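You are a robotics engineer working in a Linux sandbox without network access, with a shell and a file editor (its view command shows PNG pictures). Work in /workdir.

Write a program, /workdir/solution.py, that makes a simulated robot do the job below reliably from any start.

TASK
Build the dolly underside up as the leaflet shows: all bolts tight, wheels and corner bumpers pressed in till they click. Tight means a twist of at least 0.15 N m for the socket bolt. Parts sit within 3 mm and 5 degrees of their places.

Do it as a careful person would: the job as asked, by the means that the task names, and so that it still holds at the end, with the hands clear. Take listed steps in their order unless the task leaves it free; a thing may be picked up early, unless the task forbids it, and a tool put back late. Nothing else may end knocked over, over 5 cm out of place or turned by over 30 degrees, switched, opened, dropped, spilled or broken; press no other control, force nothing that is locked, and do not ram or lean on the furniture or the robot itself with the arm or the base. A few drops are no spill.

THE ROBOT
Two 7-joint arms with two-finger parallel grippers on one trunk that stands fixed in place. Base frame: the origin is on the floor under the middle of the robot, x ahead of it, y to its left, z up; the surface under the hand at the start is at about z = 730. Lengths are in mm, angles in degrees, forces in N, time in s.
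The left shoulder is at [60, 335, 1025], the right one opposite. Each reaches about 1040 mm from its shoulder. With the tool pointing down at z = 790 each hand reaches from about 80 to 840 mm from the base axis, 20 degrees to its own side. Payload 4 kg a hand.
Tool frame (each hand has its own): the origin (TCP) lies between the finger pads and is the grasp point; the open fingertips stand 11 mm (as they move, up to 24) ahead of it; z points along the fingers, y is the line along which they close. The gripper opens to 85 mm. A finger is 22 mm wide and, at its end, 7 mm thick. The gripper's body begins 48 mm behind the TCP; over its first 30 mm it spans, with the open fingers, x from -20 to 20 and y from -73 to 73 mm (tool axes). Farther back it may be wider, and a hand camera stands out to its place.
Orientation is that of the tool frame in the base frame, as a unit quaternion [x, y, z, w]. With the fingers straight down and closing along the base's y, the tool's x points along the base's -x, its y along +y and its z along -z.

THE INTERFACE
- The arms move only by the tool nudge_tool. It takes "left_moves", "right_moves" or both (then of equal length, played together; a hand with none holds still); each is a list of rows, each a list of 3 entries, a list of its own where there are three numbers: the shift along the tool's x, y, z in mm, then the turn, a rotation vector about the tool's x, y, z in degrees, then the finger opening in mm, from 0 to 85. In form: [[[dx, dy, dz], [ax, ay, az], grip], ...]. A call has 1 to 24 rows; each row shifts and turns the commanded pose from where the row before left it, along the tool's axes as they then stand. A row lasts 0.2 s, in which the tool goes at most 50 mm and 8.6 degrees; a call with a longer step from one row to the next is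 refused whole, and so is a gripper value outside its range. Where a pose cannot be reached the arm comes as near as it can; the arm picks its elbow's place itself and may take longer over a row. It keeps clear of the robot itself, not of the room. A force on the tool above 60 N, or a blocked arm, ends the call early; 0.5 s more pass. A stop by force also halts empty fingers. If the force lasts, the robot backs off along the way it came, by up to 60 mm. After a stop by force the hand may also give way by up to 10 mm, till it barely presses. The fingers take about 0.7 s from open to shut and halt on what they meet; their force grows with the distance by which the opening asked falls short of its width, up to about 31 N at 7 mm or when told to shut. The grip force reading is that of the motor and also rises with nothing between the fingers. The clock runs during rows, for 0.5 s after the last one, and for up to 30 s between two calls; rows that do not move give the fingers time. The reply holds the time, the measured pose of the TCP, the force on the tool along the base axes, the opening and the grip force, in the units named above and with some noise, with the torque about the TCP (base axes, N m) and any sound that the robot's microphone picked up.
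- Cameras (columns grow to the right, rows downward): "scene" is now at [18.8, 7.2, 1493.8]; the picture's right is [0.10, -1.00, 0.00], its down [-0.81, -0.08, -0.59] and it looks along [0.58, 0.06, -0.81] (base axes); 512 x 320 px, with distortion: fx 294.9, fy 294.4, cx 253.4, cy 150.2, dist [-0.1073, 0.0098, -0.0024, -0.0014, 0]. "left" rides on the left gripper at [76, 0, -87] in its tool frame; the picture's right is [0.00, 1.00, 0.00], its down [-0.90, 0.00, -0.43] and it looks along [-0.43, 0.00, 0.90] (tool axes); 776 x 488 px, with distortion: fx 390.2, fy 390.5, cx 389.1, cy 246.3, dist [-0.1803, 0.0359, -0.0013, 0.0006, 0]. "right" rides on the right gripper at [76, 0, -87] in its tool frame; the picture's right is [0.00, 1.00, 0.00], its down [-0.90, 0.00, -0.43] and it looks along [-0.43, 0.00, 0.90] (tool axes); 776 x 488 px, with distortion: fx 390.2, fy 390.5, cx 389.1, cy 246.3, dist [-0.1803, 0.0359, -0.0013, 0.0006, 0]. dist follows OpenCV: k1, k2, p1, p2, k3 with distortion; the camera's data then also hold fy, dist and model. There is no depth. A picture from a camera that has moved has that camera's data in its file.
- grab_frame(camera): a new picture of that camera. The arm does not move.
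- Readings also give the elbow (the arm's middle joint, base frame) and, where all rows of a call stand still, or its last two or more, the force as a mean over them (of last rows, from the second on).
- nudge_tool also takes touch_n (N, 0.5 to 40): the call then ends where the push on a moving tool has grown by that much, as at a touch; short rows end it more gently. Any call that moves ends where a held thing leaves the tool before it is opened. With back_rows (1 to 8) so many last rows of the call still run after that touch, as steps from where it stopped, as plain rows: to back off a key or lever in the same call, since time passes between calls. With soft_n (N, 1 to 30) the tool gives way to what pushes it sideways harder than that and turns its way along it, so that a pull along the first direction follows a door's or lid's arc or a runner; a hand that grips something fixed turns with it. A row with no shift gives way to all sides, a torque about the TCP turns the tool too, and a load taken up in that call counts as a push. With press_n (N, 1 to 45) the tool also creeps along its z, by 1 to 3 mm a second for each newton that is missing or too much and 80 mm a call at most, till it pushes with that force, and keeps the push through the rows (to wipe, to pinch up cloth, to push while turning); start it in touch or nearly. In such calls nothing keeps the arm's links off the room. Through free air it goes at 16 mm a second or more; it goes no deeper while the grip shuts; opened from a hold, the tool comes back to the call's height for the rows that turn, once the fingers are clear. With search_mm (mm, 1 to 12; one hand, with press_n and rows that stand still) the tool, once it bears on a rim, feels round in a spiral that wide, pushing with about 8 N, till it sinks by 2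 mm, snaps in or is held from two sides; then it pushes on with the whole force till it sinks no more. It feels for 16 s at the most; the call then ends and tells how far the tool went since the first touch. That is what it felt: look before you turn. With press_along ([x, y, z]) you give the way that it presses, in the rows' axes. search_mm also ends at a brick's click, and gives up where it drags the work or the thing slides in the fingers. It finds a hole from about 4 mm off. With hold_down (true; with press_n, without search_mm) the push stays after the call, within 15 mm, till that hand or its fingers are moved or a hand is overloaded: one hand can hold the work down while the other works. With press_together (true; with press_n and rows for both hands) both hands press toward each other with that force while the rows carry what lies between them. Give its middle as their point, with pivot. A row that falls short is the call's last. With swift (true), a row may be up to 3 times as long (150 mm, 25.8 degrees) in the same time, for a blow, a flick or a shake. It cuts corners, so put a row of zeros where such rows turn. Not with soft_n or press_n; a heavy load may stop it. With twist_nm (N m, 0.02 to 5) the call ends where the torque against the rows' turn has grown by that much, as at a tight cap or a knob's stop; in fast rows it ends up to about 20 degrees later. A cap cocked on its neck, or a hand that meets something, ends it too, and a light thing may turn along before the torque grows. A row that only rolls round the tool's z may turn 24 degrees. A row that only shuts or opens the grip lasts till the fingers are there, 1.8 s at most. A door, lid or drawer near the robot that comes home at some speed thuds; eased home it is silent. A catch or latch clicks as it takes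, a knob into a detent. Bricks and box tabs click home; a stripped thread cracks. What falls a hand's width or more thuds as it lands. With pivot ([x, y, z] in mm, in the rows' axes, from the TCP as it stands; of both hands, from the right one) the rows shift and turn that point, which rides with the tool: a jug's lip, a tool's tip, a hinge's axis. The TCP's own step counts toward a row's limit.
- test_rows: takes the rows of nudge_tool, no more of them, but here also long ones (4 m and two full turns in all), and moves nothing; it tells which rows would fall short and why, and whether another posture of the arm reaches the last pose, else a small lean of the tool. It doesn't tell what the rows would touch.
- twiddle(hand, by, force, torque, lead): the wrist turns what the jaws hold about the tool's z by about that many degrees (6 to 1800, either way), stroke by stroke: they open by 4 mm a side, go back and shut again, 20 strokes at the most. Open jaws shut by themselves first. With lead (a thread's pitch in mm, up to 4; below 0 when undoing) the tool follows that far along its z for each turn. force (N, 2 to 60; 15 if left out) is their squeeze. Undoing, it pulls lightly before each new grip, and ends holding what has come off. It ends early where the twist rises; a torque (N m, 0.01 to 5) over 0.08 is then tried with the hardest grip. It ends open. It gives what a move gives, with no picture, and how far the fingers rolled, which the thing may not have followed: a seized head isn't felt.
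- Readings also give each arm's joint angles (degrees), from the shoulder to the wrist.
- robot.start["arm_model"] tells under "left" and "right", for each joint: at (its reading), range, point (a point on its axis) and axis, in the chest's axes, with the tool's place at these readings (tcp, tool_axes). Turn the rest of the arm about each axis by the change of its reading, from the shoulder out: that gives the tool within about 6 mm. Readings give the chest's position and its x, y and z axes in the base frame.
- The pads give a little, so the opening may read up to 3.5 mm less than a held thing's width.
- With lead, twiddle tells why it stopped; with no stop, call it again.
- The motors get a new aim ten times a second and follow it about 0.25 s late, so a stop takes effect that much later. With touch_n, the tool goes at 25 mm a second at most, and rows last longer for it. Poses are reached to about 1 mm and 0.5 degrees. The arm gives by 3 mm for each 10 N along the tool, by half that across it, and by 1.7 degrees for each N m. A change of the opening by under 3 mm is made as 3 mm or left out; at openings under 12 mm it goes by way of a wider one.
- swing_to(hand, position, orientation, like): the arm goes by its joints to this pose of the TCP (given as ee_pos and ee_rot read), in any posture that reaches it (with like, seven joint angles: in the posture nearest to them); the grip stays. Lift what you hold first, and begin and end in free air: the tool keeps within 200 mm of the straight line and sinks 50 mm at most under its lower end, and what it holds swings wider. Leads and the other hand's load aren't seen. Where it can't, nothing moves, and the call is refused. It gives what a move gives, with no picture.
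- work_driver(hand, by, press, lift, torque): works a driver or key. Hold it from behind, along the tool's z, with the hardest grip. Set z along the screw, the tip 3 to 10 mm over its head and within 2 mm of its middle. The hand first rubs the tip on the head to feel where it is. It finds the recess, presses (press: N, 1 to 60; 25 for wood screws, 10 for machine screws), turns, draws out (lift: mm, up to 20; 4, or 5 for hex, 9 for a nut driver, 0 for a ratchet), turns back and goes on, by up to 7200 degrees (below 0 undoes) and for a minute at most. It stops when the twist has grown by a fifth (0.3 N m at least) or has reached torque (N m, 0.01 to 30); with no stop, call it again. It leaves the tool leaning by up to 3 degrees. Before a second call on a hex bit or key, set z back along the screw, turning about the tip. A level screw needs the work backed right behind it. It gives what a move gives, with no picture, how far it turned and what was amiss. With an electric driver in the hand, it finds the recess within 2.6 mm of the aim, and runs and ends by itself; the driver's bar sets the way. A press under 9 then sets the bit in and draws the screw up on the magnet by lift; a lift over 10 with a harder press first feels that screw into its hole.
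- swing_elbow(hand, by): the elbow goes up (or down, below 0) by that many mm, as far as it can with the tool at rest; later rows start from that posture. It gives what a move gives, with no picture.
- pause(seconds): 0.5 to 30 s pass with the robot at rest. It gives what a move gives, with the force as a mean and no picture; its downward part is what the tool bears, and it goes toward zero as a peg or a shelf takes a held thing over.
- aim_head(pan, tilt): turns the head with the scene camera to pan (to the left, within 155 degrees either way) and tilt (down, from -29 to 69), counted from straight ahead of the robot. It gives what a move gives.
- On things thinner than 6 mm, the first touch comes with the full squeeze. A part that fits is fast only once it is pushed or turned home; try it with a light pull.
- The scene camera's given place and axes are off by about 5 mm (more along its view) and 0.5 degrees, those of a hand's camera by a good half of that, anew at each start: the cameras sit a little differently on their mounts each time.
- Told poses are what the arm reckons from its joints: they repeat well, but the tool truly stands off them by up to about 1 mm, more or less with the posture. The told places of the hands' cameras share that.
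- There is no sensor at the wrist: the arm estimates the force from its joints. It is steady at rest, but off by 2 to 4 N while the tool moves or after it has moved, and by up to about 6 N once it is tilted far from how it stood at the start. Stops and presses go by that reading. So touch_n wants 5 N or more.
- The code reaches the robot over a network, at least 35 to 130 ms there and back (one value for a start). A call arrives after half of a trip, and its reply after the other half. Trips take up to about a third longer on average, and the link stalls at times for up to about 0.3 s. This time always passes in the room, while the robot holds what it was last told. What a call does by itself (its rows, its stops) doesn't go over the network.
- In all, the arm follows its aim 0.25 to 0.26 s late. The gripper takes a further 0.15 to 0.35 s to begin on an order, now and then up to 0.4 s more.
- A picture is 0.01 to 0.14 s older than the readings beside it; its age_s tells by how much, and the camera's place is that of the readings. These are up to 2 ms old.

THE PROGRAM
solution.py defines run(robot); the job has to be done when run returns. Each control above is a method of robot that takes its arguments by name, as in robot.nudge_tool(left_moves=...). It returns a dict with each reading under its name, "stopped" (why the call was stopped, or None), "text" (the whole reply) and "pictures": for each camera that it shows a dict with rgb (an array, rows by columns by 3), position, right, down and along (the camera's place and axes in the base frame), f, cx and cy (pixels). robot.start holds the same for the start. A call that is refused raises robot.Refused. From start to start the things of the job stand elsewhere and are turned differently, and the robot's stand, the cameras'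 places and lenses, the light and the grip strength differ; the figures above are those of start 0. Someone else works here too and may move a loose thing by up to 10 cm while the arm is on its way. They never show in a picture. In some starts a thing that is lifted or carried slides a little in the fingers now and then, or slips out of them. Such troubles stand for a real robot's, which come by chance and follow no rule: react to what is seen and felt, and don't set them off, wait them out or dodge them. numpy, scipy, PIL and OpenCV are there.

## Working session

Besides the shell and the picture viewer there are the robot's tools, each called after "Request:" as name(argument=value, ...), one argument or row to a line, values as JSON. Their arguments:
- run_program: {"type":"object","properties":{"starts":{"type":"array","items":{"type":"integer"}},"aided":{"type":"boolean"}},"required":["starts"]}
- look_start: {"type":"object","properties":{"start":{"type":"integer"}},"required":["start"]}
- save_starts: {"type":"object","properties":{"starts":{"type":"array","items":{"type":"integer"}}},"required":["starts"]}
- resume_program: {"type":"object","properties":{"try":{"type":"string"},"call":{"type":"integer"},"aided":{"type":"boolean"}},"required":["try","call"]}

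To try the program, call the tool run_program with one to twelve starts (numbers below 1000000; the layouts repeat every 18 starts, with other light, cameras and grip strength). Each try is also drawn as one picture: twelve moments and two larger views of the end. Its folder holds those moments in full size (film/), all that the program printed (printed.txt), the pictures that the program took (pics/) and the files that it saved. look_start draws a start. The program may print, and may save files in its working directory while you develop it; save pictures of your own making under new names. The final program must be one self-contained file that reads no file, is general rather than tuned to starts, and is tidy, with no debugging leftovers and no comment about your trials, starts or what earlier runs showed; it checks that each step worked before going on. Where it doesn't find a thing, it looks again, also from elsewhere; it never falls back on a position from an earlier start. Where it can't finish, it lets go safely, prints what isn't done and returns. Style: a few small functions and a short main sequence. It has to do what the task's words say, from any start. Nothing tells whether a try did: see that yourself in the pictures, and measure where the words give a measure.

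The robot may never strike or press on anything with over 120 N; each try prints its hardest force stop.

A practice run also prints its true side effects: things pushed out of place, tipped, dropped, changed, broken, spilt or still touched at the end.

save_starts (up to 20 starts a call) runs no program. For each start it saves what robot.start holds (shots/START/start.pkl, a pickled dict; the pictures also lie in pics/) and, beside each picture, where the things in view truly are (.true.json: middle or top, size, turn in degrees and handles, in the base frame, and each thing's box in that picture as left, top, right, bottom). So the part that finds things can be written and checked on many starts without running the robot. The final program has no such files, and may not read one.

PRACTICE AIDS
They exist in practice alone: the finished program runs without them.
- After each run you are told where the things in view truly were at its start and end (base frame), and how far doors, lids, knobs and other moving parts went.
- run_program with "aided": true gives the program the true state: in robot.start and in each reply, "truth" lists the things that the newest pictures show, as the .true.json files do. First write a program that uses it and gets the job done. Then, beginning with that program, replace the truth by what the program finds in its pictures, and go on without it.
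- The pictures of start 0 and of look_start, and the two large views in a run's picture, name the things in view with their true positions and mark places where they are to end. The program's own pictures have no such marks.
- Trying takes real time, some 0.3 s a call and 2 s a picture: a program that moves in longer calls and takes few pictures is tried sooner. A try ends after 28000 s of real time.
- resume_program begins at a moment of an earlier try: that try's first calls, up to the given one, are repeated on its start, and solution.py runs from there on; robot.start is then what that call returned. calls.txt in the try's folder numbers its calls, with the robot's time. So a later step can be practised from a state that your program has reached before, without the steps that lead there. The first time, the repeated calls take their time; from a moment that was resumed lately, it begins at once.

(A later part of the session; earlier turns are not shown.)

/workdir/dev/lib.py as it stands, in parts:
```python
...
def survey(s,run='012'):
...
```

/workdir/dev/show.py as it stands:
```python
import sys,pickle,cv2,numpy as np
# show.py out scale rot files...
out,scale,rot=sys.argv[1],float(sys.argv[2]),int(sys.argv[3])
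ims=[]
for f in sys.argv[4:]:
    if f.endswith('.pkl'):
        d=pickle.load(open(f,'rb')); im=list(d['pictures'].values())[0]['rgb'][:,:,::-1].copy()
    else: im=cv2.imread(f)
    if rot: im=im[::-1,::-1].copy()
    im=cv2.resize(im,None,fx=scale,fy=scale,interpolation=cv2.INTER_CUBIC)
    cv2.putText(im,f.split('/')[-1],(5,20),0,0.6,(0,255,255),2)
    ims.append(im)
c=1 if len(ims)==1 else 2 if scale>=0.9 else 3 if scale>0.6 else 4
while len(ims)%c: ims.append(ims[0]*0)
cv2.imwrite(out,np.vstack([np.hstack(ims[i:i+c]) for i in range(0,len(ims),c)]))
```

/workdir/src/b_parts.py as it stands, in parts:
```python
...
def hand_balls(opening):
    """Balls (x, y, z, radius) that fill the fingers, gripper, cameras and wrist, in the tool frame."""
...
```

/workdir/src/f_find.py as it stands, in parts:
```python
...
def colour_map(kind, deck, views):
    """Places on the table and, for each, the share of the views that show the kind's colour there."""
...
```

View /workdir/start0/pics/000_scene.png

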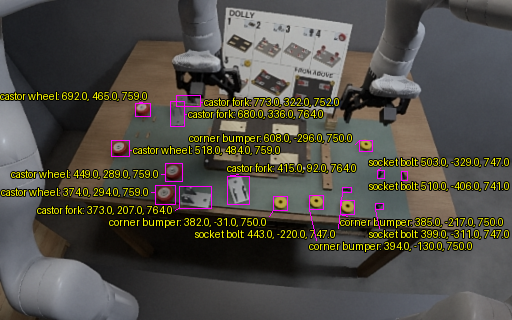

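```bash
cd /workdir && git add -A src dev >/dev/null 2>&1; git commit -qm "perception and motion layers" 2>&1 | tail -1; cat dev/base1.py dev/e5.py dev/e6.py dev/e7.py dev/e8.py; ls runs/010_start0 runs/010_start0/film; cat runs/010_start0/printed.txt | cut -c1-600 | head -40; cat shots/0/pics/000_scene.true.json | head -c 2500
```

```text
bash: line 62: git: command not found
import numpy as np, cv2, pickle
from scipy.spatial.transform import Rotation as Rot
DOWN=np.diag([-1.,1,-1])
def Rz(a): return Rot.from_euler('z',a,degrees=True).as_matrix()
def Ry(a): return Rot.from_euler('y',a,degrees=True).as_matrix()
def Rx(a): return Rot.from_euler('x',a,degrees=True).as_matrix()
class H:
    def __init__(s,robot,name):
        s.r=robot; s.n=name; s.grip=85.; s.take(robot.start); s.grip=min(85,s.w)
    def take(s,d):
        s.d=d; s.p=np.array(d[s.n+'_ee_pos'],float); s.R=Rot.from_quat(d[s.n+'_ee_rot']).as_matrix()
        s.w=d[s.n+'_grip_width']; s.F=np.array(d[s.n+'_wrist_force']); s.q=np.array(d[s.n+'_joint angles']); return d
    def rows(s,p,R,step=45,turn=8,grip=None,p0=None,R0=None):
        p0=s.p if p0 is None else p0; R0=s.R if R0 is None else R0
        rv=Rot.from_matrix(R0.T@R).as_rotvec()
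        n=int(max(1,np.ceil(np.linalg.norm(p-p0)/step),np.ceil(np.degrees(np.linalg.norm(rv))/turn)))
        out=[]; Rc=R0
        for i in range(n):
            out.append([(Rc.T@(p-p0)/n).tolist(),np.degrees(rv/n).tolist(),float(s.grip if grip is None else grip)])
            Rc=Rc@Rot.from_rotvec(rv/n).as_matrix()
        return out
    def send(s,rows,**k):
        for i in range(0,len(rows),24):
            d=s.take(s.r.nudge_tool(**{s.n+'_moves':rows[i:i+24]},**k))
            if d['stopped']: print('STOP',d['stopped']); break
        return d
    def go(s,p=None,R=None,grip=None,step=45,turn=8,**k):
        p=s.p if p is None else np.array(p,float); R=s.R if R is None else R
        if grip is not None: s.grip=grip
        d=s.send(s.rows(p,R,step,turn),**k)
        print(s.n,'go',np.round(p,1),'err',np.round(s.p-p,1),round(np.degrees(Rot.from_matrix(s.R.T@R).magnitude()),2),'F',s.F,'w',s.w,'t',d['clock'],'q',s.q)
        return d
    def shut(s,g):
        s.grip=g; d=s.send([[[0,0,0],[0,0,0],float(g)]]); print('grip',g,s.w,d[s.n+'_grasp_force']); return d
    def look(s,name):
        d=s.r.grab_frame(camera=s.n); d['pose']=(s.p,s.R,s.w)
        pickle.dump(d,open(name+'.pkl','wb'))
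        return d
    def aim(s,target,dist,R,**k):
        "put camera at dist from target with tool orientation R"
        c=np.array(target,float)-dist*(R@np.array([-0.4304,0,0.9026]))
        return s.go(c-R@np.array([76,0,-87.]),R,**k)
def say(d):
    skip=('joint angles','elbow','chest','head pan','ee_rot')
    print('   | '+' | '.join(l for l in d['text'].split('\n') if not any(s in l for s in skip) and not l.startswith(say.other)))
def exact(A,p,R,**k):
    A.go(p,R,**k); A.go(p,R)
def swing(A,p,R,like):
    A.take(A.r.swing_to(hand=A.n,position=list(map(float,p)),orientation=Rot.from_matrix(R).as_quat().tolist(),like=like))
def say(d):
    skip=('joint angles','elbow','chest','head pan','ee_rot')
    print('   | '+' | '.join(l for l in d['text'].split('\n') if not any(s in l for s in skip) and not l.startswith(say.other)))
def exact(A,p,R,**k):
    A.go(p,R,**k); A.go(p,R)
def swing(A,p,R,like):
    A.take(A.r.swing_to(hand=A.n,position=list(map(float,p)),orientation=Rot.from_matrix(R).as_quat().tolist(),like=like))
def run(robot):
    L=H(robot,'left'); R=H(robot,'right')
    say.other='right'
    R.go([450,-350,1000],DOWN)
    Rg=Rz(24.3)@DOWN; c=np.array([415.6,92.3,742])+Rz(24.3)@[-20,0,38]
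    L.go(c+[0,0,100],Rg,grip=55); exact(L,c,Rg); L.shut(0); L.go(c+[0,0,40],Rg); L.look('f_held')
    Rg=Rz(90.2)@DOWN; c=np.array([527.6,-35.2,755])+Rz(90.2)@[-20,0,38]
    L.go(c+[0,0,27],Rg,step=30); exact(L,c+[0,0,8],Rg); L.look('f_over')
    say(L.send([[[0,0,0],[0,0,0],0]]*2,press_n=12,search_mm=3)); L.look('f_in')
    L.shut(50); L.go(c+[0,0,80],Rg); L.look('f_done')
    L.go([520,200,950],Rz(0)@DOWN)
    say.other='left'
    b=np.array([0,.978,-.21]); h=np.array([443.6,-224.3,748.2])-4*b
    Rg=Rz(-90)@DOWN@Ry(35); hin=np.array([-1.3,0,21]); c=h-Rg@hin
    R.go(c+[0,0,120],Rz(-90)@DOWN,grip=30); R.go(c+[0,0,30],Rg); R.look('b_pre'); exact(R,c+[0,0,1],Rg); R.go(c,Rg); R.look('b_at'); R.shut(0); R.go(c+[0,0,50],Rg); R.look('b_held')
    bin_=Rg.T@b; print('b in hand',bin_)
    th=np.degrees(np.arctan2(bin_[0],bin_[2])); Rp=DOWN@Ry(-th); print(Rp@bin_)
    hole=np.array([527.5,-8.2,760]); c=hole+[0,0,20]-Rp@hin
    R.go([450,-120,880],Rp,step=30); R.go(c+[0,0,50],Rp,step=30); exact(R,c+[0,0,3],Rp); R.look('b_over')
    Rl=Rz(-20)@DOWN@Ry(-15)
    say(R.send([[[0,0,0],[0,0,0],0]]*2,press_n=8,search_mm=4,press_along=bin_.tolist())); R.look('b_in')
    R.shut(25); R.go(R.p-Rp[:,2]*30,Rp); R.look('b_free')
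    R.go(hole+[0,0,70],DOWN); R.look('b_top')
def run(robot):
    robot.start=robot.pause(seconds=.5)
    L=H(robot,'left'); R=H(robot,'right'); say.other='left'
    hole=np.array([527.5,-8.2,760])
    R.grip=25
    exact(R,hole+[0,0,8.3+24],DOWN); R.look('t0')
    for i in range(4):
        d=R.take(robot.twiddle(hand='right',by=1800,force=20,torque=0.25,lead=1.25)); say(d); R.look(f't{i+1}')
        if d['stopped']: break
    R.grip=25
    R.go(hole+[0,0,70],R.R); R.look('t9')
def run(robot):
    robot.start=robot.pause(seconds=.5)
    L=H(robot,'left'); R=H(robot,'right'); say.other='right'
    R.go([480,-150,900],Rz(-90)@DOWN); R.go([450,-350,1000],DOWN)
    # wheel: camera low at the pick
    w=np.array([449,289.3,759]); hin=np.array([0,0,13.]); Rg=DOWN@Ry(-35); c=w-Rg@hin
    L.go(c+[0,0,120],DOWN,grip=70); L.go(c+[0,0,50],Rg); L.look('w_pre'); exact(L,c,Rg); L.shut(0); L.look('w_at'); L.go(c+[0,0,70],Rg); L.look('w_held')
    seat=np.array([527.7,-55.2,790]); Rp=Rz(180.2)@DOWN@Ry(55); c=seat-Rp@hin
    L.go([480,150,870],Rz(90)@DOWN); L.go([500,50,870],Rz(180)@DOWN@Ry(20)); L.go(c+[0,0,60],Rp); L.look('w_over0'); exact(L,c+[0,0,25],Rp); L.look('w_over')
    L.go(c+[0,0,8],Rp,step=5,touch_n=6); say(L.d); L.look('w_touch')
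    L.go(c+[0,0,-8],Rp,step=2,touch_n=35); say(L.d); L.look('w_in')
    L.shut(70); say(L.d); L.go(L.p-Rp[:,2]*50); L.look('w_done'); L.go([520,200,950],Rz(90)@DOWN)
    say.other='left'
    b=np.array([382,-31,750.]); c=b+[0,0,16]
    R.go(c+[0,0,100],DOWN,grip=55); exact(R,c,DOWN); R.shut(0); R.go(c+[0,0,50]); R.look('p_held')
    pin=np.array([585.4-98+.4,50.7-143-.3,760]); c=pin+[0,0,8+16]
    R.go(c+[0,0,35]); exact(R,c+[0,0,19],DOWN); R.look('p_over')
    R.go(c+[0,0,0],DOWN,step=5,touch_n=6); say(R.d); R.look('p_touch')
    R.go(c+[0,0,-8],DOWN,step=2,touch_n=35); say(R.d); R.look('p_in')
    R.shut(55); R.go(c+[0,0,70]); R.look('p_done')


import pickle
def match_deck(view,centre,reach,grain):
    ticks=np.arange(-reach-200,reach+200,grain)
    grid=np.stack([*np.meshgrid(centre[0]+ticks,centre[1]+ticks,indexing='ij'),np.full((len(ticks),)*2,centre[2])],-1)
    flat=cv2.remap(np.log(view.colours[...,0]+15),view.pixels(grid).astype(np.float32),None,cv2.INTER_LINEAR,borderMode=cv2.BORDER_REPLICATE)
    local=np.stack(np.meshgrid(*[np.arange(-200,200.1,grain)]*2,indexing='ij'),-1); best=(-1,)
    for yaw in range(-90,90,3):
        p=abs(local@turn(Z*yaw)[:2,:2]); pocket=(abs(p-POCKET)<(22,41)).all(-1); face=(p<(106,150)).all(-1)
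        t=(pocket-pocket.sum()/face.sum())*face
        s=cv2.matchTemplate(flat,t.astype(np.float32),cv2.TM_CCORR)/(t*t).sum(); i,j=np.unravel_index(s.argmax(),s.shape)
        if s[i,j]>best[0]: best=(s[i,j],shift(grid[i,j]+(200,200,0))@turn(Z*yaw))
    return best
def run(robot):
    arms=[Arm(robot,s) for s in ('left','right')]; out={'start':robot.start,'views':[]}
    def shot(a,tag):
        p=robot.grab_frame(camera=a.side)['pictures'][a.side]; out['views'].append((tag,a.side,p,a.opening,a.pose,a.joints))
        q=a.postures(a.pose); k=abs(q-a.joints).sum(1).argmin(); print(tag,a.side,a.joints,np.round(q[k]-a.joints),SWIVELS[k%len(SWIVELS)],np.round(step_between(a.aim,a.pose)*2,1))
    def go(a,T): a.follow(glide(a.aim,T)); a.note(robot.pause(seconds=.5))
    for a in arms: go(a,shift(400,a.sign*480,1030)@DOWN)
    out['scene']=robot.grab_frame(camera='scene')['pictures']['scene']
    s,D=match_deck(View(out['scene']),(600,0,760),300,4); print(s,D[:3,3],turn_of(D))
    c=D[:3,3]*(1,1,0)
    for a in arms:
        for i,(x,y,z,yaw,lean) in enumerate([(-170,340,1030,0,0),(-30,340,1030,0,-12),(-150,40,1000,0,0),(-50,0,900,0,-20),(0,-40,930,90,10),(-10,0,950,165,0)]):
            go(a,shift(c+(x,y*a.sign,z))@turn(Z*yaw*a.sign)@DOWN@turn(Y*lean)); shot(a,i)
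        a.follow(glide(a.aim,shift(c+(-100,200*a.sign,1000))@turn(Z*80*a.sign)@DOWN)+glide(shift(c+(-100,200*a.sign,1000))@turn(Z*80*a.sign)@DOWN,shift(400,a.sign*480,1030)@DOWN))
    pickle.dump(out,open('survey.pkl','wb'))
runs/010_start0:
calls.txt
film
film.png
p_done.pkl
p_held.pkl
p_in.pkl
p_over.pkl
p_touch.pkl
pics
printed.txt
solution.py
w_at.pkl
w_done.pkl
w_held.pkl
w_in.pkl
w_over.pkl
w_over0.pkl
w_pre.pkl
w_touch.pkl

runs/010_start0/film:
00_74s.png
01_81s.png
02_91s.png
03_91s.png
04_98s.png
05_104s.png
06_109s.png
07_117s.png
08_123s.png
09_123s.png
10_132s.png
11_135s.png
right go [ 480. -150.  900.] err [0.5 0.4 0.1] 0.3 F [ 1.  -0.2  0.7] w 24.8 t 80.8 q [  0.4  33.7 -34.7  95.9  21.8  57.5  47.5]
right go [ 450. -350. 1000.] err [-1.2  0.4  0.1] 0.26 F [ 0.1  0.9 -0.8] w 24.8 t 83.8 q [-50.1  28.7 -69.9  98.1  28.1  73.2 154.2]
left go [441.5 289.3 889.6] err [ 0.9 -0.4 -0.6] 0.36 F [ 2.7 -0.1 -1.5] w 70.6 t 85.8 q [-23.3  27.6 -40.6 110.9  23.6  49.6 150.5]
left go [441.5 289.3 819.6] err [ 0.2 -0.1  7.1] 3.92 F [ 1.1 -1.8 -2.2] w 70.6 t 90.5 q [-37.9  65.7 -85.9 144.8 109.3  78.3  66.7]
left go [441.5 289.3 769.6] err [-0.   0.  54.8] 4.05 F [ 0.9 -3.  -2.2] w 70.6 t 91.5 q [-37.9  66.7 -86.2 144.9 109.6  79.2  66.9]
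left go [441.5 289.3 769.6] err [ 2.1  0.  50.9] 4.05 F [ 0.  -2.1 -2.7] w 70.6 t 92.3 q [-37.6  68.4 -86.2 144.8 110.3  80.7  67.2]
grip 0 0.0 24.4
left go [441.5 289.3 839.6] err [  2.6  -0.1 -16.5] 3.43 F [-0.2 -1.9 -2.8] w 0.0 t 94.9 q [-37.4  68.  -86.3 145.  110.6  80.9  66.7]
left go [480. 150. 870.] err [ 0.4 -0.8  0.6] 0.23 F [ 2.2  0.4 -1.1] w 0.0 t 98.2 q [-17.6  65.7 -87.6  97.6  66.2  84.8  11.9]
left go [500.  50. 870.] err [ 0.6 -0.1  0.7] 0.47 F [-0.7 -1.2 -1.4] w 0.0 t 101.2 q [ 1.000e-01  5.230e+01 -6.920e+01  1.029e+02  7.580e+01  6.640e+01
 -9.710e+01]
left go [517.1 -55.2 857.5] err [-0.9  0.8  0.6] 0.53 F [ 1.6 -0.8 -2.2] w 0.0 t 102.8 q [  32.1   58.1  -48.   108.   110.8   81.8 -139.7]
left go [517.1 -55.2 822.5] err [-0.9 -1.1 -1. ] 0.37 F [ 2.1 -0.3 -3.9] w 0.0 t 103.8 q [  32.9   62.6  -46.4  107.6  114.2   82.3 -143. ]
left go [517.1 -55.2 822.5] err [ 0.1  0.9 -0.1] 0.31 F [ 2.6 -1.2 -3.7] w 0.0 t 104.6 q [  32.7   62.5  -46.4  107.5  113.8   82.4 -143. ]
STOP stopped in row 4 (left hand): the force on the tool changed by as much as was asked; the commanded pose now lies on the row's line, as far along as the tool got
left go [517.1 -55.2 805.5] err [ 1.1 -0.5  4.9] 0.2 F [ 1.7 -1.3 -3. ] w 0.0 t 106.5 q [  33.2   63.9  -45.5  107.1  114.9   82.3 -143.9]
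   | clock: 106.5 | left_ee_pos: [518.2, -55.7, 810.4] | left_wrist_force: [1.7, -1.3, -3.0] | left_torque: [0.09, 0.04, 0.09] | left_grip_width: 0.0 | left_grasp_force: 24.8 | left joints allow a turn about the tool's z of: [330.0, -50.0] | stopped in row 4 (left hand): the force on the tool changed by as much as was asked; the commanded pose now lies on the row's line, as far along as the tool got
left go [517.1 -55.2 789.5] err [ 2.1 -0.8 19.9] 1.42 F [-1.1  3.8 27.1] w 0.0 t 109.5 q [  34.    64.5  -44.6  107.1  116.    83.4 -145.4]
   | clock: 109.5 | left_ee_pos: [519.2, -56.0, 809.4] | left_wrist_force: [-1.1, 3.8, 27.1] | left_torque: [0.05, 0.2, 0.38] | left_grip_width: 0.0 | left_grasp_force: 24.5 | left joints allow a turn about the tool's z of: [340.0, -50.0]
grip 70 70.9 0.0
   | clock: 111.8 | left_ee_pos: [519.6, -56.1, 808.5] | left_wrist_force: [1.7, -0.7, -2.5] | left_mean force: [1.43, -0.53, -1.27] | left_torque: [0.0, 0.11, 0.14] | left_grip_width: 70.9 | left_grasp_force: 0.0 | left joints allow a turn about the tool's z of: [330.0, -50.0]
left go [478.6 -56.2 837.2] err [ -2.5   1.4 -18.2] 1.62 F [ 1.7 -1.6 -2.6] w 70.9 t 112.8 q [  37.2   62.5  -46.5  110.8  111.2   86.1 -147.8]
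left go [520. 200. 950.] err [-0.1 -1.2  1. ] 0.33 F [1.  0.  0.4] w 70.9 t 117.0 q [-23.6  56.  -85.6  86.7  55.7  87.9  28.6]
right go [382. -31. 866.] err [ 0.7 -0.2 -0.5] 0.38 F [-1.1  0.3 -0.7] w 54.7 t 119.3 q [ 10.3  41.  -51.6 101.7  38.3  56.7 102.5]
right go [382. -31. 766.] err [-0.2  0.4 -0.4] 0.34 F [-0.3  0.7  0.7] w 54.7 t 120.6 q [ 15.4  49.9 -42.6 106.5  48.2  43.5  94.8]
right go [382. -31. 766.] err [0.3 0.2 0.4] 0.23 F [-1.   1.2  0. ] w 54.7 t 121.4 q [ 15.7  49.8 -42.5 106.3  48.2  44.   94.7]
grip 0 32.4 30.8
right go [382. -31. 816.] err [-0.4 -0.5 -0.1] 0.0 F [ 1.   0.6 -1. ] w 32.4 t 124.3 q [ 12.9  45.2 -47.2 104.7  42.9  50.1  98.8]
right go [487.8 -92.6 819. ] err [ 0.1  0.2 -0.2] 0.23 F [-0.7  0.9  0.1] w 32.4 t 125.7 q [  1.3  49.8 -47.8  94.   42.8  56.4 115.9]
right go [487.8 -92.6 803. ] err [ 0.3  0.5 -0.3] 0.57 F [-0.6  0.5  3. ] w 32.4 t 126.5 q [  1.5  51.1 -46.8  95.1  44.3  53.9 115.4]
right go [487.8 -92.6 803. ] err [ 0.3 -0.1  0.4] 0.26 F [-0.4  0.7  1.8] w 32.4 t 127.4 q [  1.9  50.9 -46.5  94.9  44.2  54.3 114.8]
STOP stopped in row 3 (right hand): the force on the tool changed by as much as was asked; the commanded pose now lies on the row's line, as far along as the tool got
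right go [487.8 -92.6 784. ] err [ 0.3  0.1 12.2] 0.26 F [-0.7 -0.7  0.4] w 32.4 t 128.8 q [  2.2  51.5 -46.   95.1  44.7  53.5 114.4]
   | clock: 128.8 | right_ee_pos: [488.1, -92.5, 796.2] | right_wrist_force: [-0.7, -0.7, 0.4] | right_torque: [0.02, -0.1, 0.07] | right_grip_width: 32.4 | right_grasp_force: 30.4 | right joints allow a turn about the tool's z of: [360.0, -70.0] | stopped in row 3 (right hand): the force on the tool changed by as much as was asked; the commanded pose now lies on the row's line, as far along as the tool got
right go [487.8 -92.6 776. ] err [0.9 0.3 8.6] 0.62 F [-1.4 -0.6 17.6] w 35.3 t 131.8 q [  2.4  52.2 -45.   96.2  46.1  51.2 113.3]
   | clock: 131.8 | right_ee_pos: [488.7, -92.3, 784.6] | right_wrist_force: [-1.4, -0.6, 17.6] | right_torque: [-0.16, 0.24, 0.03] | right_grip_width: 35.3 | right_grasp_force: 31.0 | right joints allow a turn about the tool's z of: [360.0, -80.0]
grip 55 55.1 0.1
right go [487.8 -92.6 854. ] err [ 0.  -0.6 -7.9] 0.34 F [ 0.3  0.  -0.4] w 55.1 t 135.2 q [ 1.000e-01  4.730e+01 -4.940e+01  9.330e+01  4.070e+01  5.880e+01
  1.176e+02]
{"time_s": 0.0, "things": [{"name": "castor fork", "centre": [415.0, 92.0, 764.0], "size": [82.0, 44.0, 44.0], "yaw": 24.0, "tilt": 0, "foot_top_z": [742.0, 786.0], "box": [227, 176, 249, 204]}, {"name": "castor fork", "centre": [373.0, 207.0, 764.0], "size": [82.0, 44.0, 44.0], "yaw": -92.0, "tilt": 0, "foot_top_z": [742.0, 786.0], "box": [179, 186, 211, 208]}, {"name": "castor fork", "centre": [680.0, 336.0, 764.0], "size": [82.0, 44.0, 44.0], "yaw": -165.0, "tilt": 0, "foot_top_z": [742.0, 786.0], "box": [170, 101, 184, 126]}, {"name": "castor fork", "centre": [773.0, 322.0, 752.0], "size": [82.0, 44.0, 44.0], "yaw": 87.0, "tilt": 0, "foot_top_z": [730.0, 774.0], "box": [176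, 95, 200, 106]}, {"name": "socket bolt", "centre": [510.0, -406.0, 741.0], "size": [13.0, 13.0, 24.0], "yaw": -141.0, "tilt": 119, "foot_top_z": [729.0, 753.0], "box": [401, 171, 407, 180]}, {"name": "castor wheel", "centre": [692.0, 465.0, 759.0], "size": [50.0, 34.0, 50.0], "yaw": 12.0, "tilt": 90, "foot_top_z": [742.0, 776.0], "box": [135, 103, 150, 116]}, {"name": "corner bumper", "centre": [385.0, -217.0, 750.0], "size": [36.0, 36.0, 16.0], "yaw": 158.0, "tilt": 0, "foot_top_z": [742.0, 758.0], "box": [340, 200, 354, 214]}, {"name": "socket bolt", "centre": [503.0, -329.0, 747.0], "size": [13.0, 13.0, 24.0], "yaw": 99.0, "tilt": 78, "foot_top_z": [737.0, 758.0], "box": [377, 170, 384, 178]}, {"name": "castor wheel", "centre": [518.0, 484.0, 759.0], "size": [50.0, 34.0, 50.0], "yaw": 113.0, "tilt": 90, "foot_top_z": [742.0, 776.0], "box": [111, 140, 129, 156]}, {"name": "corner bumper", "centre": [382.0, -31.0, 750.0], "size": [36.0, 36.0, 16.0], "yaw": -9.0, "tilt": 0, "foot_top_z": [742.0, 758.0], "box": [273, 196, 287, 210]}, {"name": "socket bolt", "centre": [399.0, -311.0, 747.0], "size": [13.0, 13.0, 24.0], "yaw": 3.0, "tilt": 78, "foot_top_z": [737.0, 758.0], "box": [375, 203, 383, 209]}, {"name": "castor wheel", "centre": [449.0, 289.0, 759.0], "size": [50.0, 34.0, 50.0], "yaw": 3.0, "tilt": 90, "foot_top_z": [742.0, 776.0], "box": [165, 163, 182, 181]}, {"name": "corner bumper", "centre": [608.0, -296.0, 750.0], "size": [36.0, 36.0, 16.0], "yaw": 159.0, "tilt": 0, "foot_top_z": [742.0, 758.0], "box": [359, 140, 372, 151]}, {"name": "socket bolt", "centre": [443.0, -220.0, 747.0], "size": [13.0, 13.0, 24.0], "yaw": 39.0, "tilt": 78, "foot_top_z": [737.0, 758.0], "box": [342, 187, 351, 192]}, {"name": "castor wheel", "centre": [374.0, 294.0, 759.0], "size": [50.0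, 34.0, 5
```

```bash
cd /workdir && mkdir -p bak && cp -r src bak/src_0805 && python dev/show.py view/a.png 0.95 1 runs/010_start0/w_pre.pkl runs/010_start0/w_over0.pkl runs/010_start0/w_done.pkl runs/010_start0/p_done.pkl; ls runs/009_start0 runs/008_start0 runs/007_start0 pics | head -80
```

```text
pics:

runs/007_start0:
calls.txt
film
film.png
pics
printed.txt
solution.py

runs/008_start0:
b_at.pkl
b_free.pkl
b_held.pkl
b_in.pkl
b_over.pkl
b_pre.pkl
b_top.pkl
calls.txt
f_done.pkl
f_held.pkl
f_in.pkl
f_over.pkl
film
film.png
pics
printed.txt
solution.py

runs/009_start0:
calls.txt
film
film.png
pics
printed.txt
solution.py
t0.pkl
t1.pkl
t2.pkl
t3.pkl
t9.pkl
```

View /workdir/view/a.png

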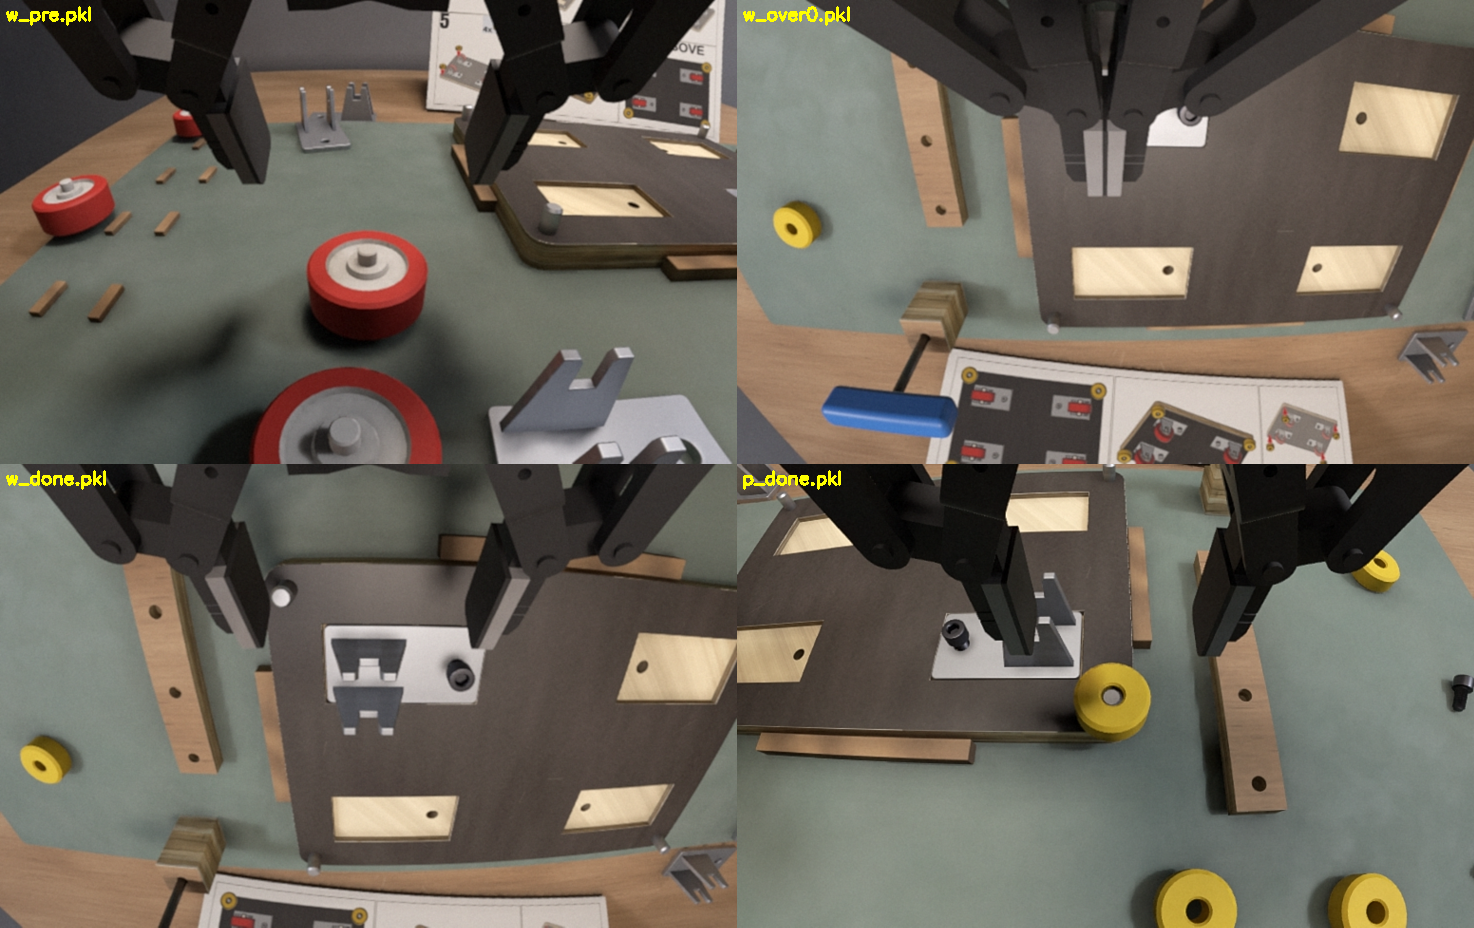

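```bash
cd /workdir && ls runs/003_start0 runs/004_start0 runs/005_start0 runs/006_start0 runs/003_start0/pics runs/004_start0/pics | head -90; cat dev/e1.py dev/e2.py
```

```text
runs/003_start0:
calls.txt
film
film.png
pics
printed.txt
solution.py

runs/003_start0/pics:
000_left.json
000_left.png
000_right.json
000_right.png
000_scene.json
000_scene.png
003_left.json
003_left.png

runs/004_start0:
bolt0.pkl
bump0.pkl
calls.txt
deck.pkl
film
film.png
fork0.pkl
fork1.pkl
fork2.pkl
key0.pkl
leaf0.pkl
leaf1.pkl
leaf2.pkl
leaf3.pkl
pics
printed.txt
solution.py
wheel0.pkl

runs/004_start0/pics:
000_left.json
000_left.png
000_right.json
000_right.png
000_scene.json
000_scene.png
003_left.json
003_left.png
005_left.json
005_left.png
008_left.json
008_left.png
010_left.json
010_left.png
012_left.json
012_left.png
015_left.json
015_left.png
017_left.json
017_left.png
019_left.json
019_left.png
022_left.json
022_left.png
024_right.json
024_right.png
026_right.json
026_right.png
029_right.json
029_right.png

runs/005_start0:
calls.txt
film
film.png
fing0.pkl
fing13.pkl
fing30.pkl
fing36.pkl
fing50.pkl
fing60.pkl
fing8.pkl
fing85.pkl
held.pkl
held2.pkl
pics
pre.pkl
printed.txt
side0.pkl
side1.pkl
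side2.pkl
def run(robot):
    L=H(robot,'left'); R=H(robot,'right')
    print([ (t['name'],t['centre']) for t in robot.start['truth']])
    R.go([450,-350,1000],DOWN)
    d=L.go([560,60,980],DOWN@Ry(-35)); print(d['text']); print(d.keys())
    d=L.look('leaf0'); print(d['text']); print([ (t['name'],t['centre']) for t in d['truth']])
    L.go([640,60,900],DOWN@Ry(-40)); L.look('leaf1')
    L.go([660,120,900],DOWN@Ry(-40)); L.look('leaf2')
    L.go([660,-30,900],DOWN@Ry(-40)); L.look('leaf3')
    L.go([560,50,950],DOWN@Ry(25)); L.look('deck')
    L.aim([415,92,764],180,DOWN@Ry(25)); L.look('fork0')
    L.aim([415,92,764],170,DOWN); L.look('fork1')
    L.aim([373,207,764],170,DOWN); L.look('fork2')
    L.aim([449,289,764],170,DOWN); L.look('wheel0')
    R.aim([443,-220,747],160,DOWN); R.look('bolt0')
    R.aim([608,-296,750],160,DOWN); R.look('bump0')
    R.aim([680,-185,805],220,DOWN@Ry(-20)); R.look('key0')
def run(robot):
    L=H(robot,'left'); R=H(robot,'right')
    R.go([450,-350,1000],DOWN)
    # finger geometry
    L.go([500,250,950],DOWN)
    for g in (85,60,50,36,30,13,8,0):
        L.shut(g); L.look(f'fing{g}')
    L.shut(85)
    # fork grasp by ears
    a=24
    ex=np.array([np.cos(np.radians(a)),np.sin(np.radians(a)),0])
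    c=np.array([415,92,764.])-ex*20
    Rg=Rz(a)@DOWN
    L.go(c+[0,0,100],Rg,grip=55)
    L.go(c+[0,0,22],Rg); L.look('pre')
    L.shut(0); L.look('held')
    L.go(c+[0,0,150],Rg); L.look('held2')
    P=np.array([520,50,960.])
    L.go(P,DOWN)
    # right camera views of the left hand
    for i,(yaw,pit) in enumerate([(90,-64.5),(60,-64.5),(30,-64.5),(90,-45),(120,-64.5)]):
        Rr=Rz(yaw)@DOWN@Ry(pit)
        R.aim(P+[0,0,-30],190,Rr); R.look(f'side{i}')
    R.aim(P+[0,0,-30],190,Rz(90)@DOWN@Ry(-64.5))
    for i,yaw in enumerate([0,45,90]):
        L.go(P,Rz(yaw)@DOWN); R.look(f'turn{i}')
```

```bash
cd /workdir && python dev/show.py view/a.png 1.2 1 runs/004_start0/leaf2.pkl runs/004_start0/leaf3.pkl
```

```text
(no output)
```

View /workdir/view/a.png

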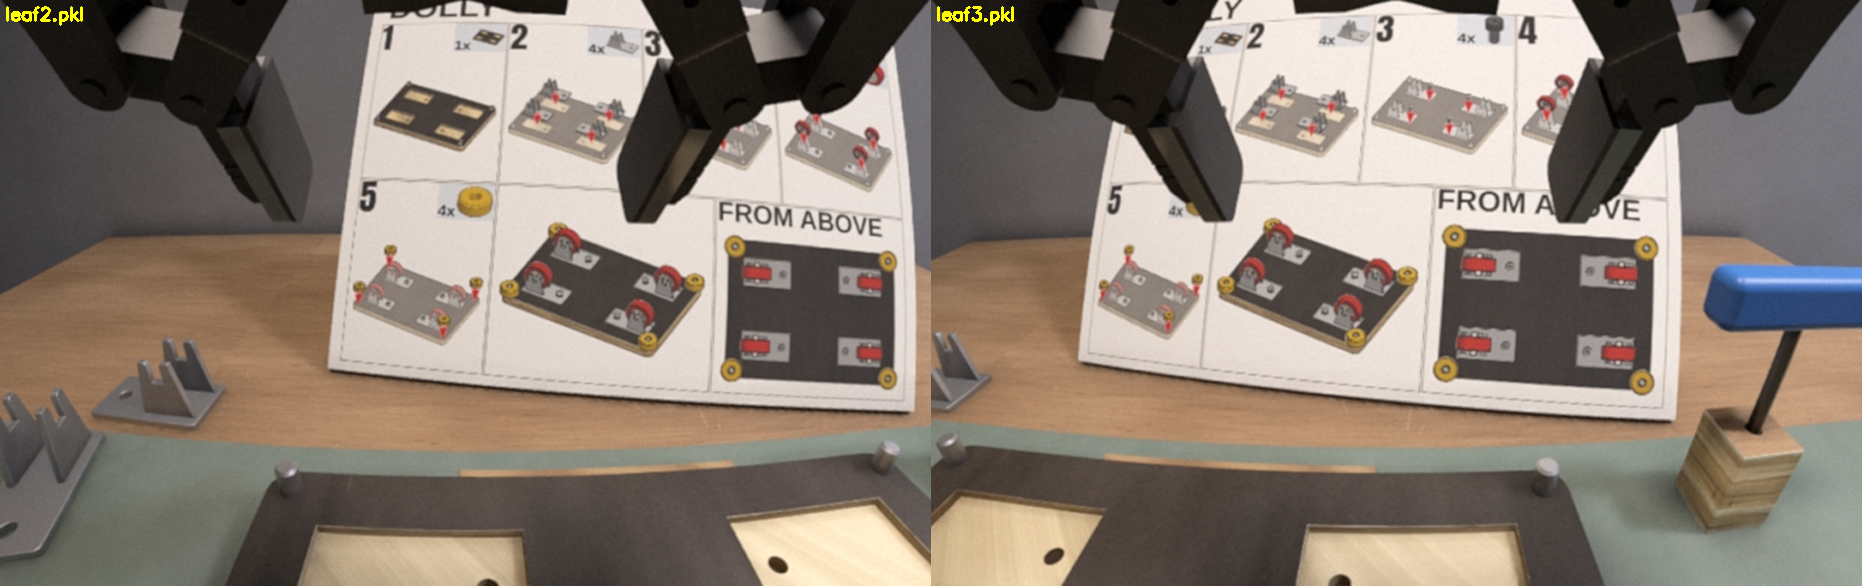

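```bash
cd /workdir && cat runs/009_start0/printed.txt | cut -c1-1100; echo; grep -a "clock" runs/008_start0/printed.txt | cut -c1-1100; tail -12 runs/009_start0/calls.txt | cut -c1-300
```

```text
right go [527.5  -8.2 792.3] err [0.1 0.9 0.9] 0.16 F [-0.1  1.1  0. ] w 24.8 t 78.5 q [ 11.1  60.1 -48.7  77.1  46.8  63.6 114. ]
right go [527.5  -8.2 792.3] err [ 0.  -0.6 -1. ] 0.16 F [ 0.2  0.1 -0.5] w 24.8 t 79.4 q [ 10.9  60.2 -48.7  77.4  46.8  63.3 113.9]
   | clock: 143.9 | right_ee_pos: [527.5, -9.0, 790.9] | right_wrist_force: [0.1, -0.5, 0.1] | right_mean force: [0.08, -0.52, 0.0] | right_torque: [0.07, 0.19, 0.1] | right_grip_width: 19.4 | right_grasp_force: 0.1 | fingers rolled: 1030.0 | strokes: 6
   | clock: 215.2 | right_ee_pos: [528.0, -8.7, 789.5] | right_wrist_force: [-0.6, 1.3, 0.6] | right_mean force: [-0.62, 1.24, 0.33] | right_torque: [-0.17, 0.02, 0.13] | right_grip_width: 18.7 | right_grasp_force: 0.0 | fingers rolled: 930.0 | strokes: 6
   | clock: 258.4 | right_ee_pos: [527.4, -8.5, 789.5] | right_wrist_force: [1.1, 1.4, 1.2] | right_mean force: [0.95, 1.29, 1.2] | right_torque: [-0.11, 0.25, 0.02] | right_grip_width: 18.4 | right_grasp_force: 0.0 | fingers rolled: 192.0 | strokes: 5 | stopped: the twist at the wrist rose to the torque asked for
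right go [527.5  -8.2 830. ] err [-0.4 -0.2  0.1] 0.0 F [ 0.5 -0.1  1.1] w 25.2 t 259.9 q [ 37.4  45.9   5.5  78.5  -4.9  54.9 -46.6]

   | clock: 29.8 | left_ee_pos: [528.8, -55.4, 792.9] | left_wrist_force: [-0.5, 0.6, -2.3] | left_mean force: [0.06, -0.15, 4.72] | left_torque: [0.12, 0.15, -0.17] | left_grip_width: 31.3 | left_grasp_force: 30.7 | left joints allow a turn about the tool's z of: [150.0, -260.0] | the left tool went since the first touch: [1.6, -0.1, -0.2] | stopped in row 2 (left hand): it sank and bears again, or is held from two sides; the commanded pose is now the measured one
   | clock: 71.5 | right_ee_pos: [512.2, -7.1, 785.1] | right_wrist_force: [-3.4, 1.7, 10.0] | right_mean force: [-0.46, -0.44, 9.21] | right_torque: [0.05, 0.52, -0.04] | right_grip_width: 13.0 | right_grasp_force: 31.0 | right joints allow a turn about the tool's z of: [210.0, -150.0] | the right tool went since the first touch: [0.4, 0.8, -1.4]
39 77.6 s pause
40 78.5 s nudge_tool
41 79.4 s nudge_tool
42 79.6 s grab_frame
43 143.9 s twiddle
44 144.0 s grab_frame
45 215.2 s twiddle
46 215.3 s grab_frame
47 258.4 s twiddle
48 258.5 s grab_frame
49 259.9 s nudge_tool
50 260.0 s grab_frame
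```

```bash
cd /workdir && python dev/show.py view/a.png 0.95 1 runs/008_start0/b_held.pkl runs/008_start0/b_over.pkl runs/009_start0/t0.pkl runs/009_start0/t3.pkl
```

```text
(no output)
```

View /workdir/view/a.png

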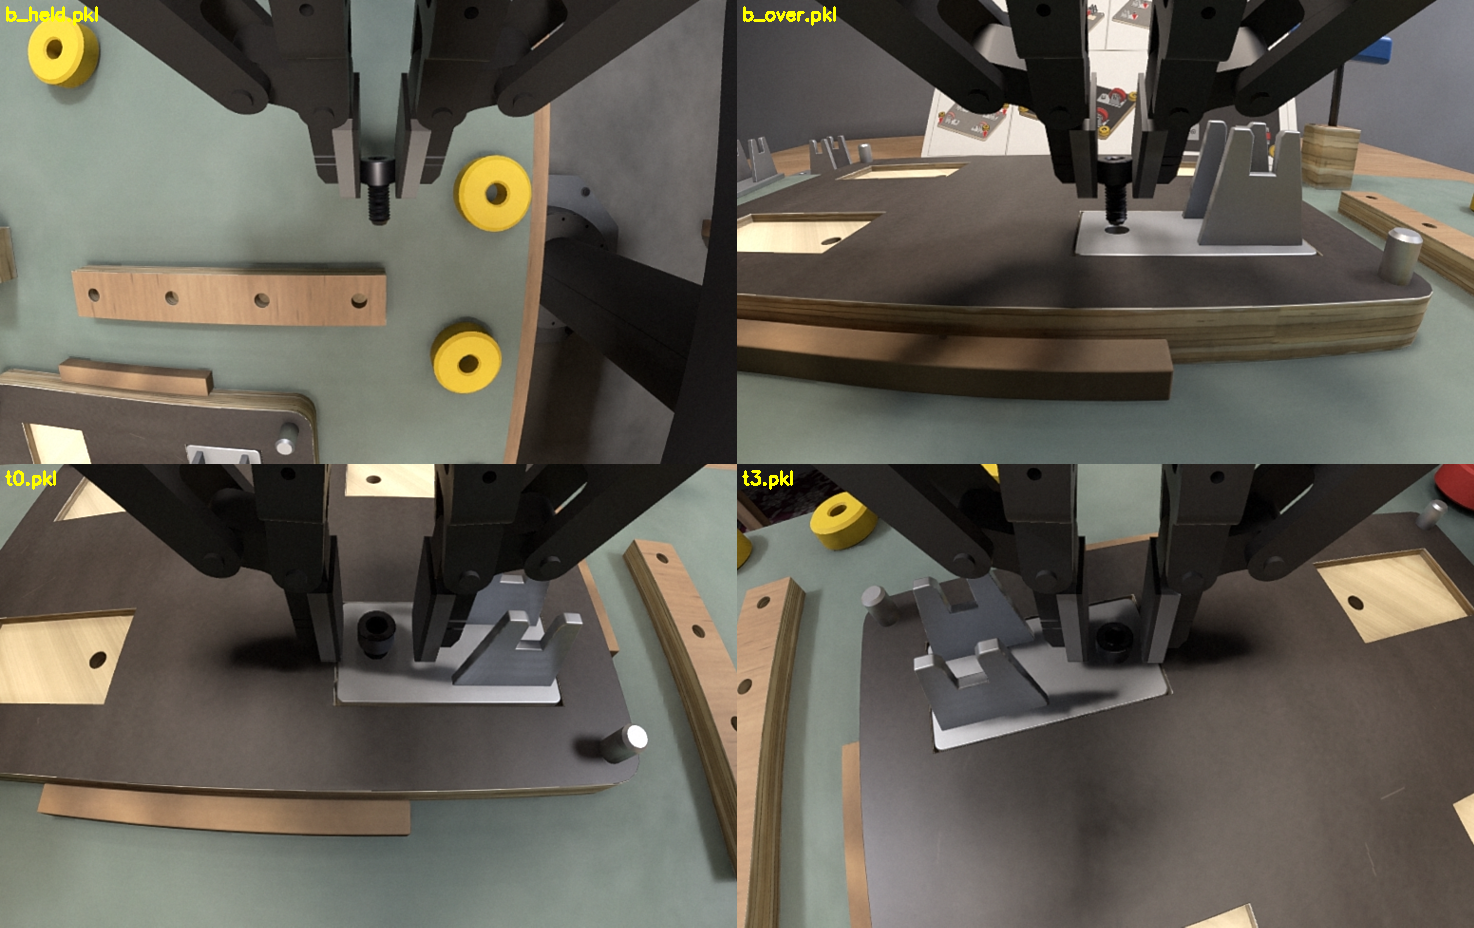

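```bash
cd /workdir && cat > dev/t9.py <<'E'
exec(open('/workdir/dev/lib.py').read())
for s in (0,3,7):
    B,V=survey(s); colour_map(BOLTS,B.deck.pose,V)
    print(s,' '.join(f"{v.key[0][0]}{v.key[1]}:{v.mat.mean():.2f},{v.mat[0]-v.mat[1]:.2f},{v.mat[2]-v.mat[1]:.2f}" for v in V))
print(B.arms[0].limits, len(hand_balls(40)))
E
python dev/t9.py; cat runs/012_start0/pics/000_left.json | head -c 900; ls runs/012_start0/pics | head -20; head -20 runs/012_start0/calls.txt; df -h /workdir | tail -1; du -sh runs/012_start0
```

```text
0 l0:4.73,-0.02,-0.09 l1:4.86,-0.00,-0.09 l2:4.71,-0.00,-0.10 l3:4.77,-0.00,-0.10 l4:4.74,-0.01,-0.11 l5:4.68,-0.02,-0.10 l6:4.74,-0.02,-0.11 r0:5.07,-0.06,-0.08 r1:5.01,-0.05,-0.08 r2:4.99,-0.04,-0.09 r3:4.97,-0.04,-0.12 r4:4.84,-0.03,-0.12 r5:4.83,-0.01,-0.12 r6:4.90,-0.02,-0.10
3 l0:4.91,0.05,-0.16 l1:4.80,0.06,-0.17 l2:4.88,0.06,-0.17 l3:4.84,0.06,-0.18 l4:4.98,0.06,-0.18 l5:4.86,0.05,-0.18 l6:4.95,0.07,-0.18 r0:4.74,0.01,-0.12 r1:4.69,0.01,-0.13 r2:4.58,0.02,-0.13 r3:4.68,0.02,-0.13 r4:4.62,0.05,-0.14 r5:4.61,0.04,-0.15 r6:4.55,0.03,-0.13
7 l0:4.67,-0.03,-0.09 l1:4.58,-0.02,-0.09 l2:4.70,-0.03,-0.10 l3:4.65,-0.03,-0.10 l4:4.70,-0.01,-0.11 l5:4.74,-0.01,-0.10 l6:4.77,-0.01,-0.10 r0:4.92,-0.05,-0.12 r1:4.91,-0.05,-0.11 r2:4.92,-0.04,-0.12 r3:4.90,-0.03,-0.14 r4:4.84,-0.01,-0.13 r5:4.79,-0.03,-0.14 r6:4.84,-0.03,-0.13
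[[-175.  175.]
 [-126.  126.]
 [-175.  175.]
 [   2.  145.]
 [-175.  175.]
 [-117.  117.]
 [-175.  175.]] 142
{"position": [443.8, 158.0, 1086.5], "right": [-0.0014, 1.0, 0.001], "down": [0.9026, 0.0008, 0.4304], "along": [0.4304, 0.0015, -0.9026], "f": 390.2, "cx": 389.1, "cy": 246.3, "fy": 390.5, "dist": [-0.1803, 0.0359, -0.0013, 0.0006, 0], "model": "radial", "age_s": 0.105}000_left.json
000_left.png
000_right.json
000_right.png
000_scene.json
000_scene.png
004_scene.json
004_scene.png
007_left.json
007_left.png
010_left.json
010_left.png
014_left.json
014_left.png
017_left.json
017_left.png
020_left.json
020_left.png
024_left.json
024_left.png
1 4.0 s swing_to
2 7.4 s swing_to
3 7.6 s grab_frame
4 7.7 s test_rows
5 9.6 s nudge_tool
6 9.7 s grab_frame
7 9.9 s test_rows
8 12.0 s nudge_tool
9 12.2 s grab_frame
10 12.3 s test_rows
11 14.3 s nudge_tool
12 14.4 s grab_frame
13 14.6 s test_rows
14 17.0 s nudge_tool
15 17.1 s grab_frame
16 17.3 s test_rows
17 19.3 s nudge_tool
18 19.4 s grab_frame
19 19.6 s test_rows
20 23.2 s nudge_tool
/dev/vda        252G  2.2G   80G   3% /
31M	runs/012_start0
```

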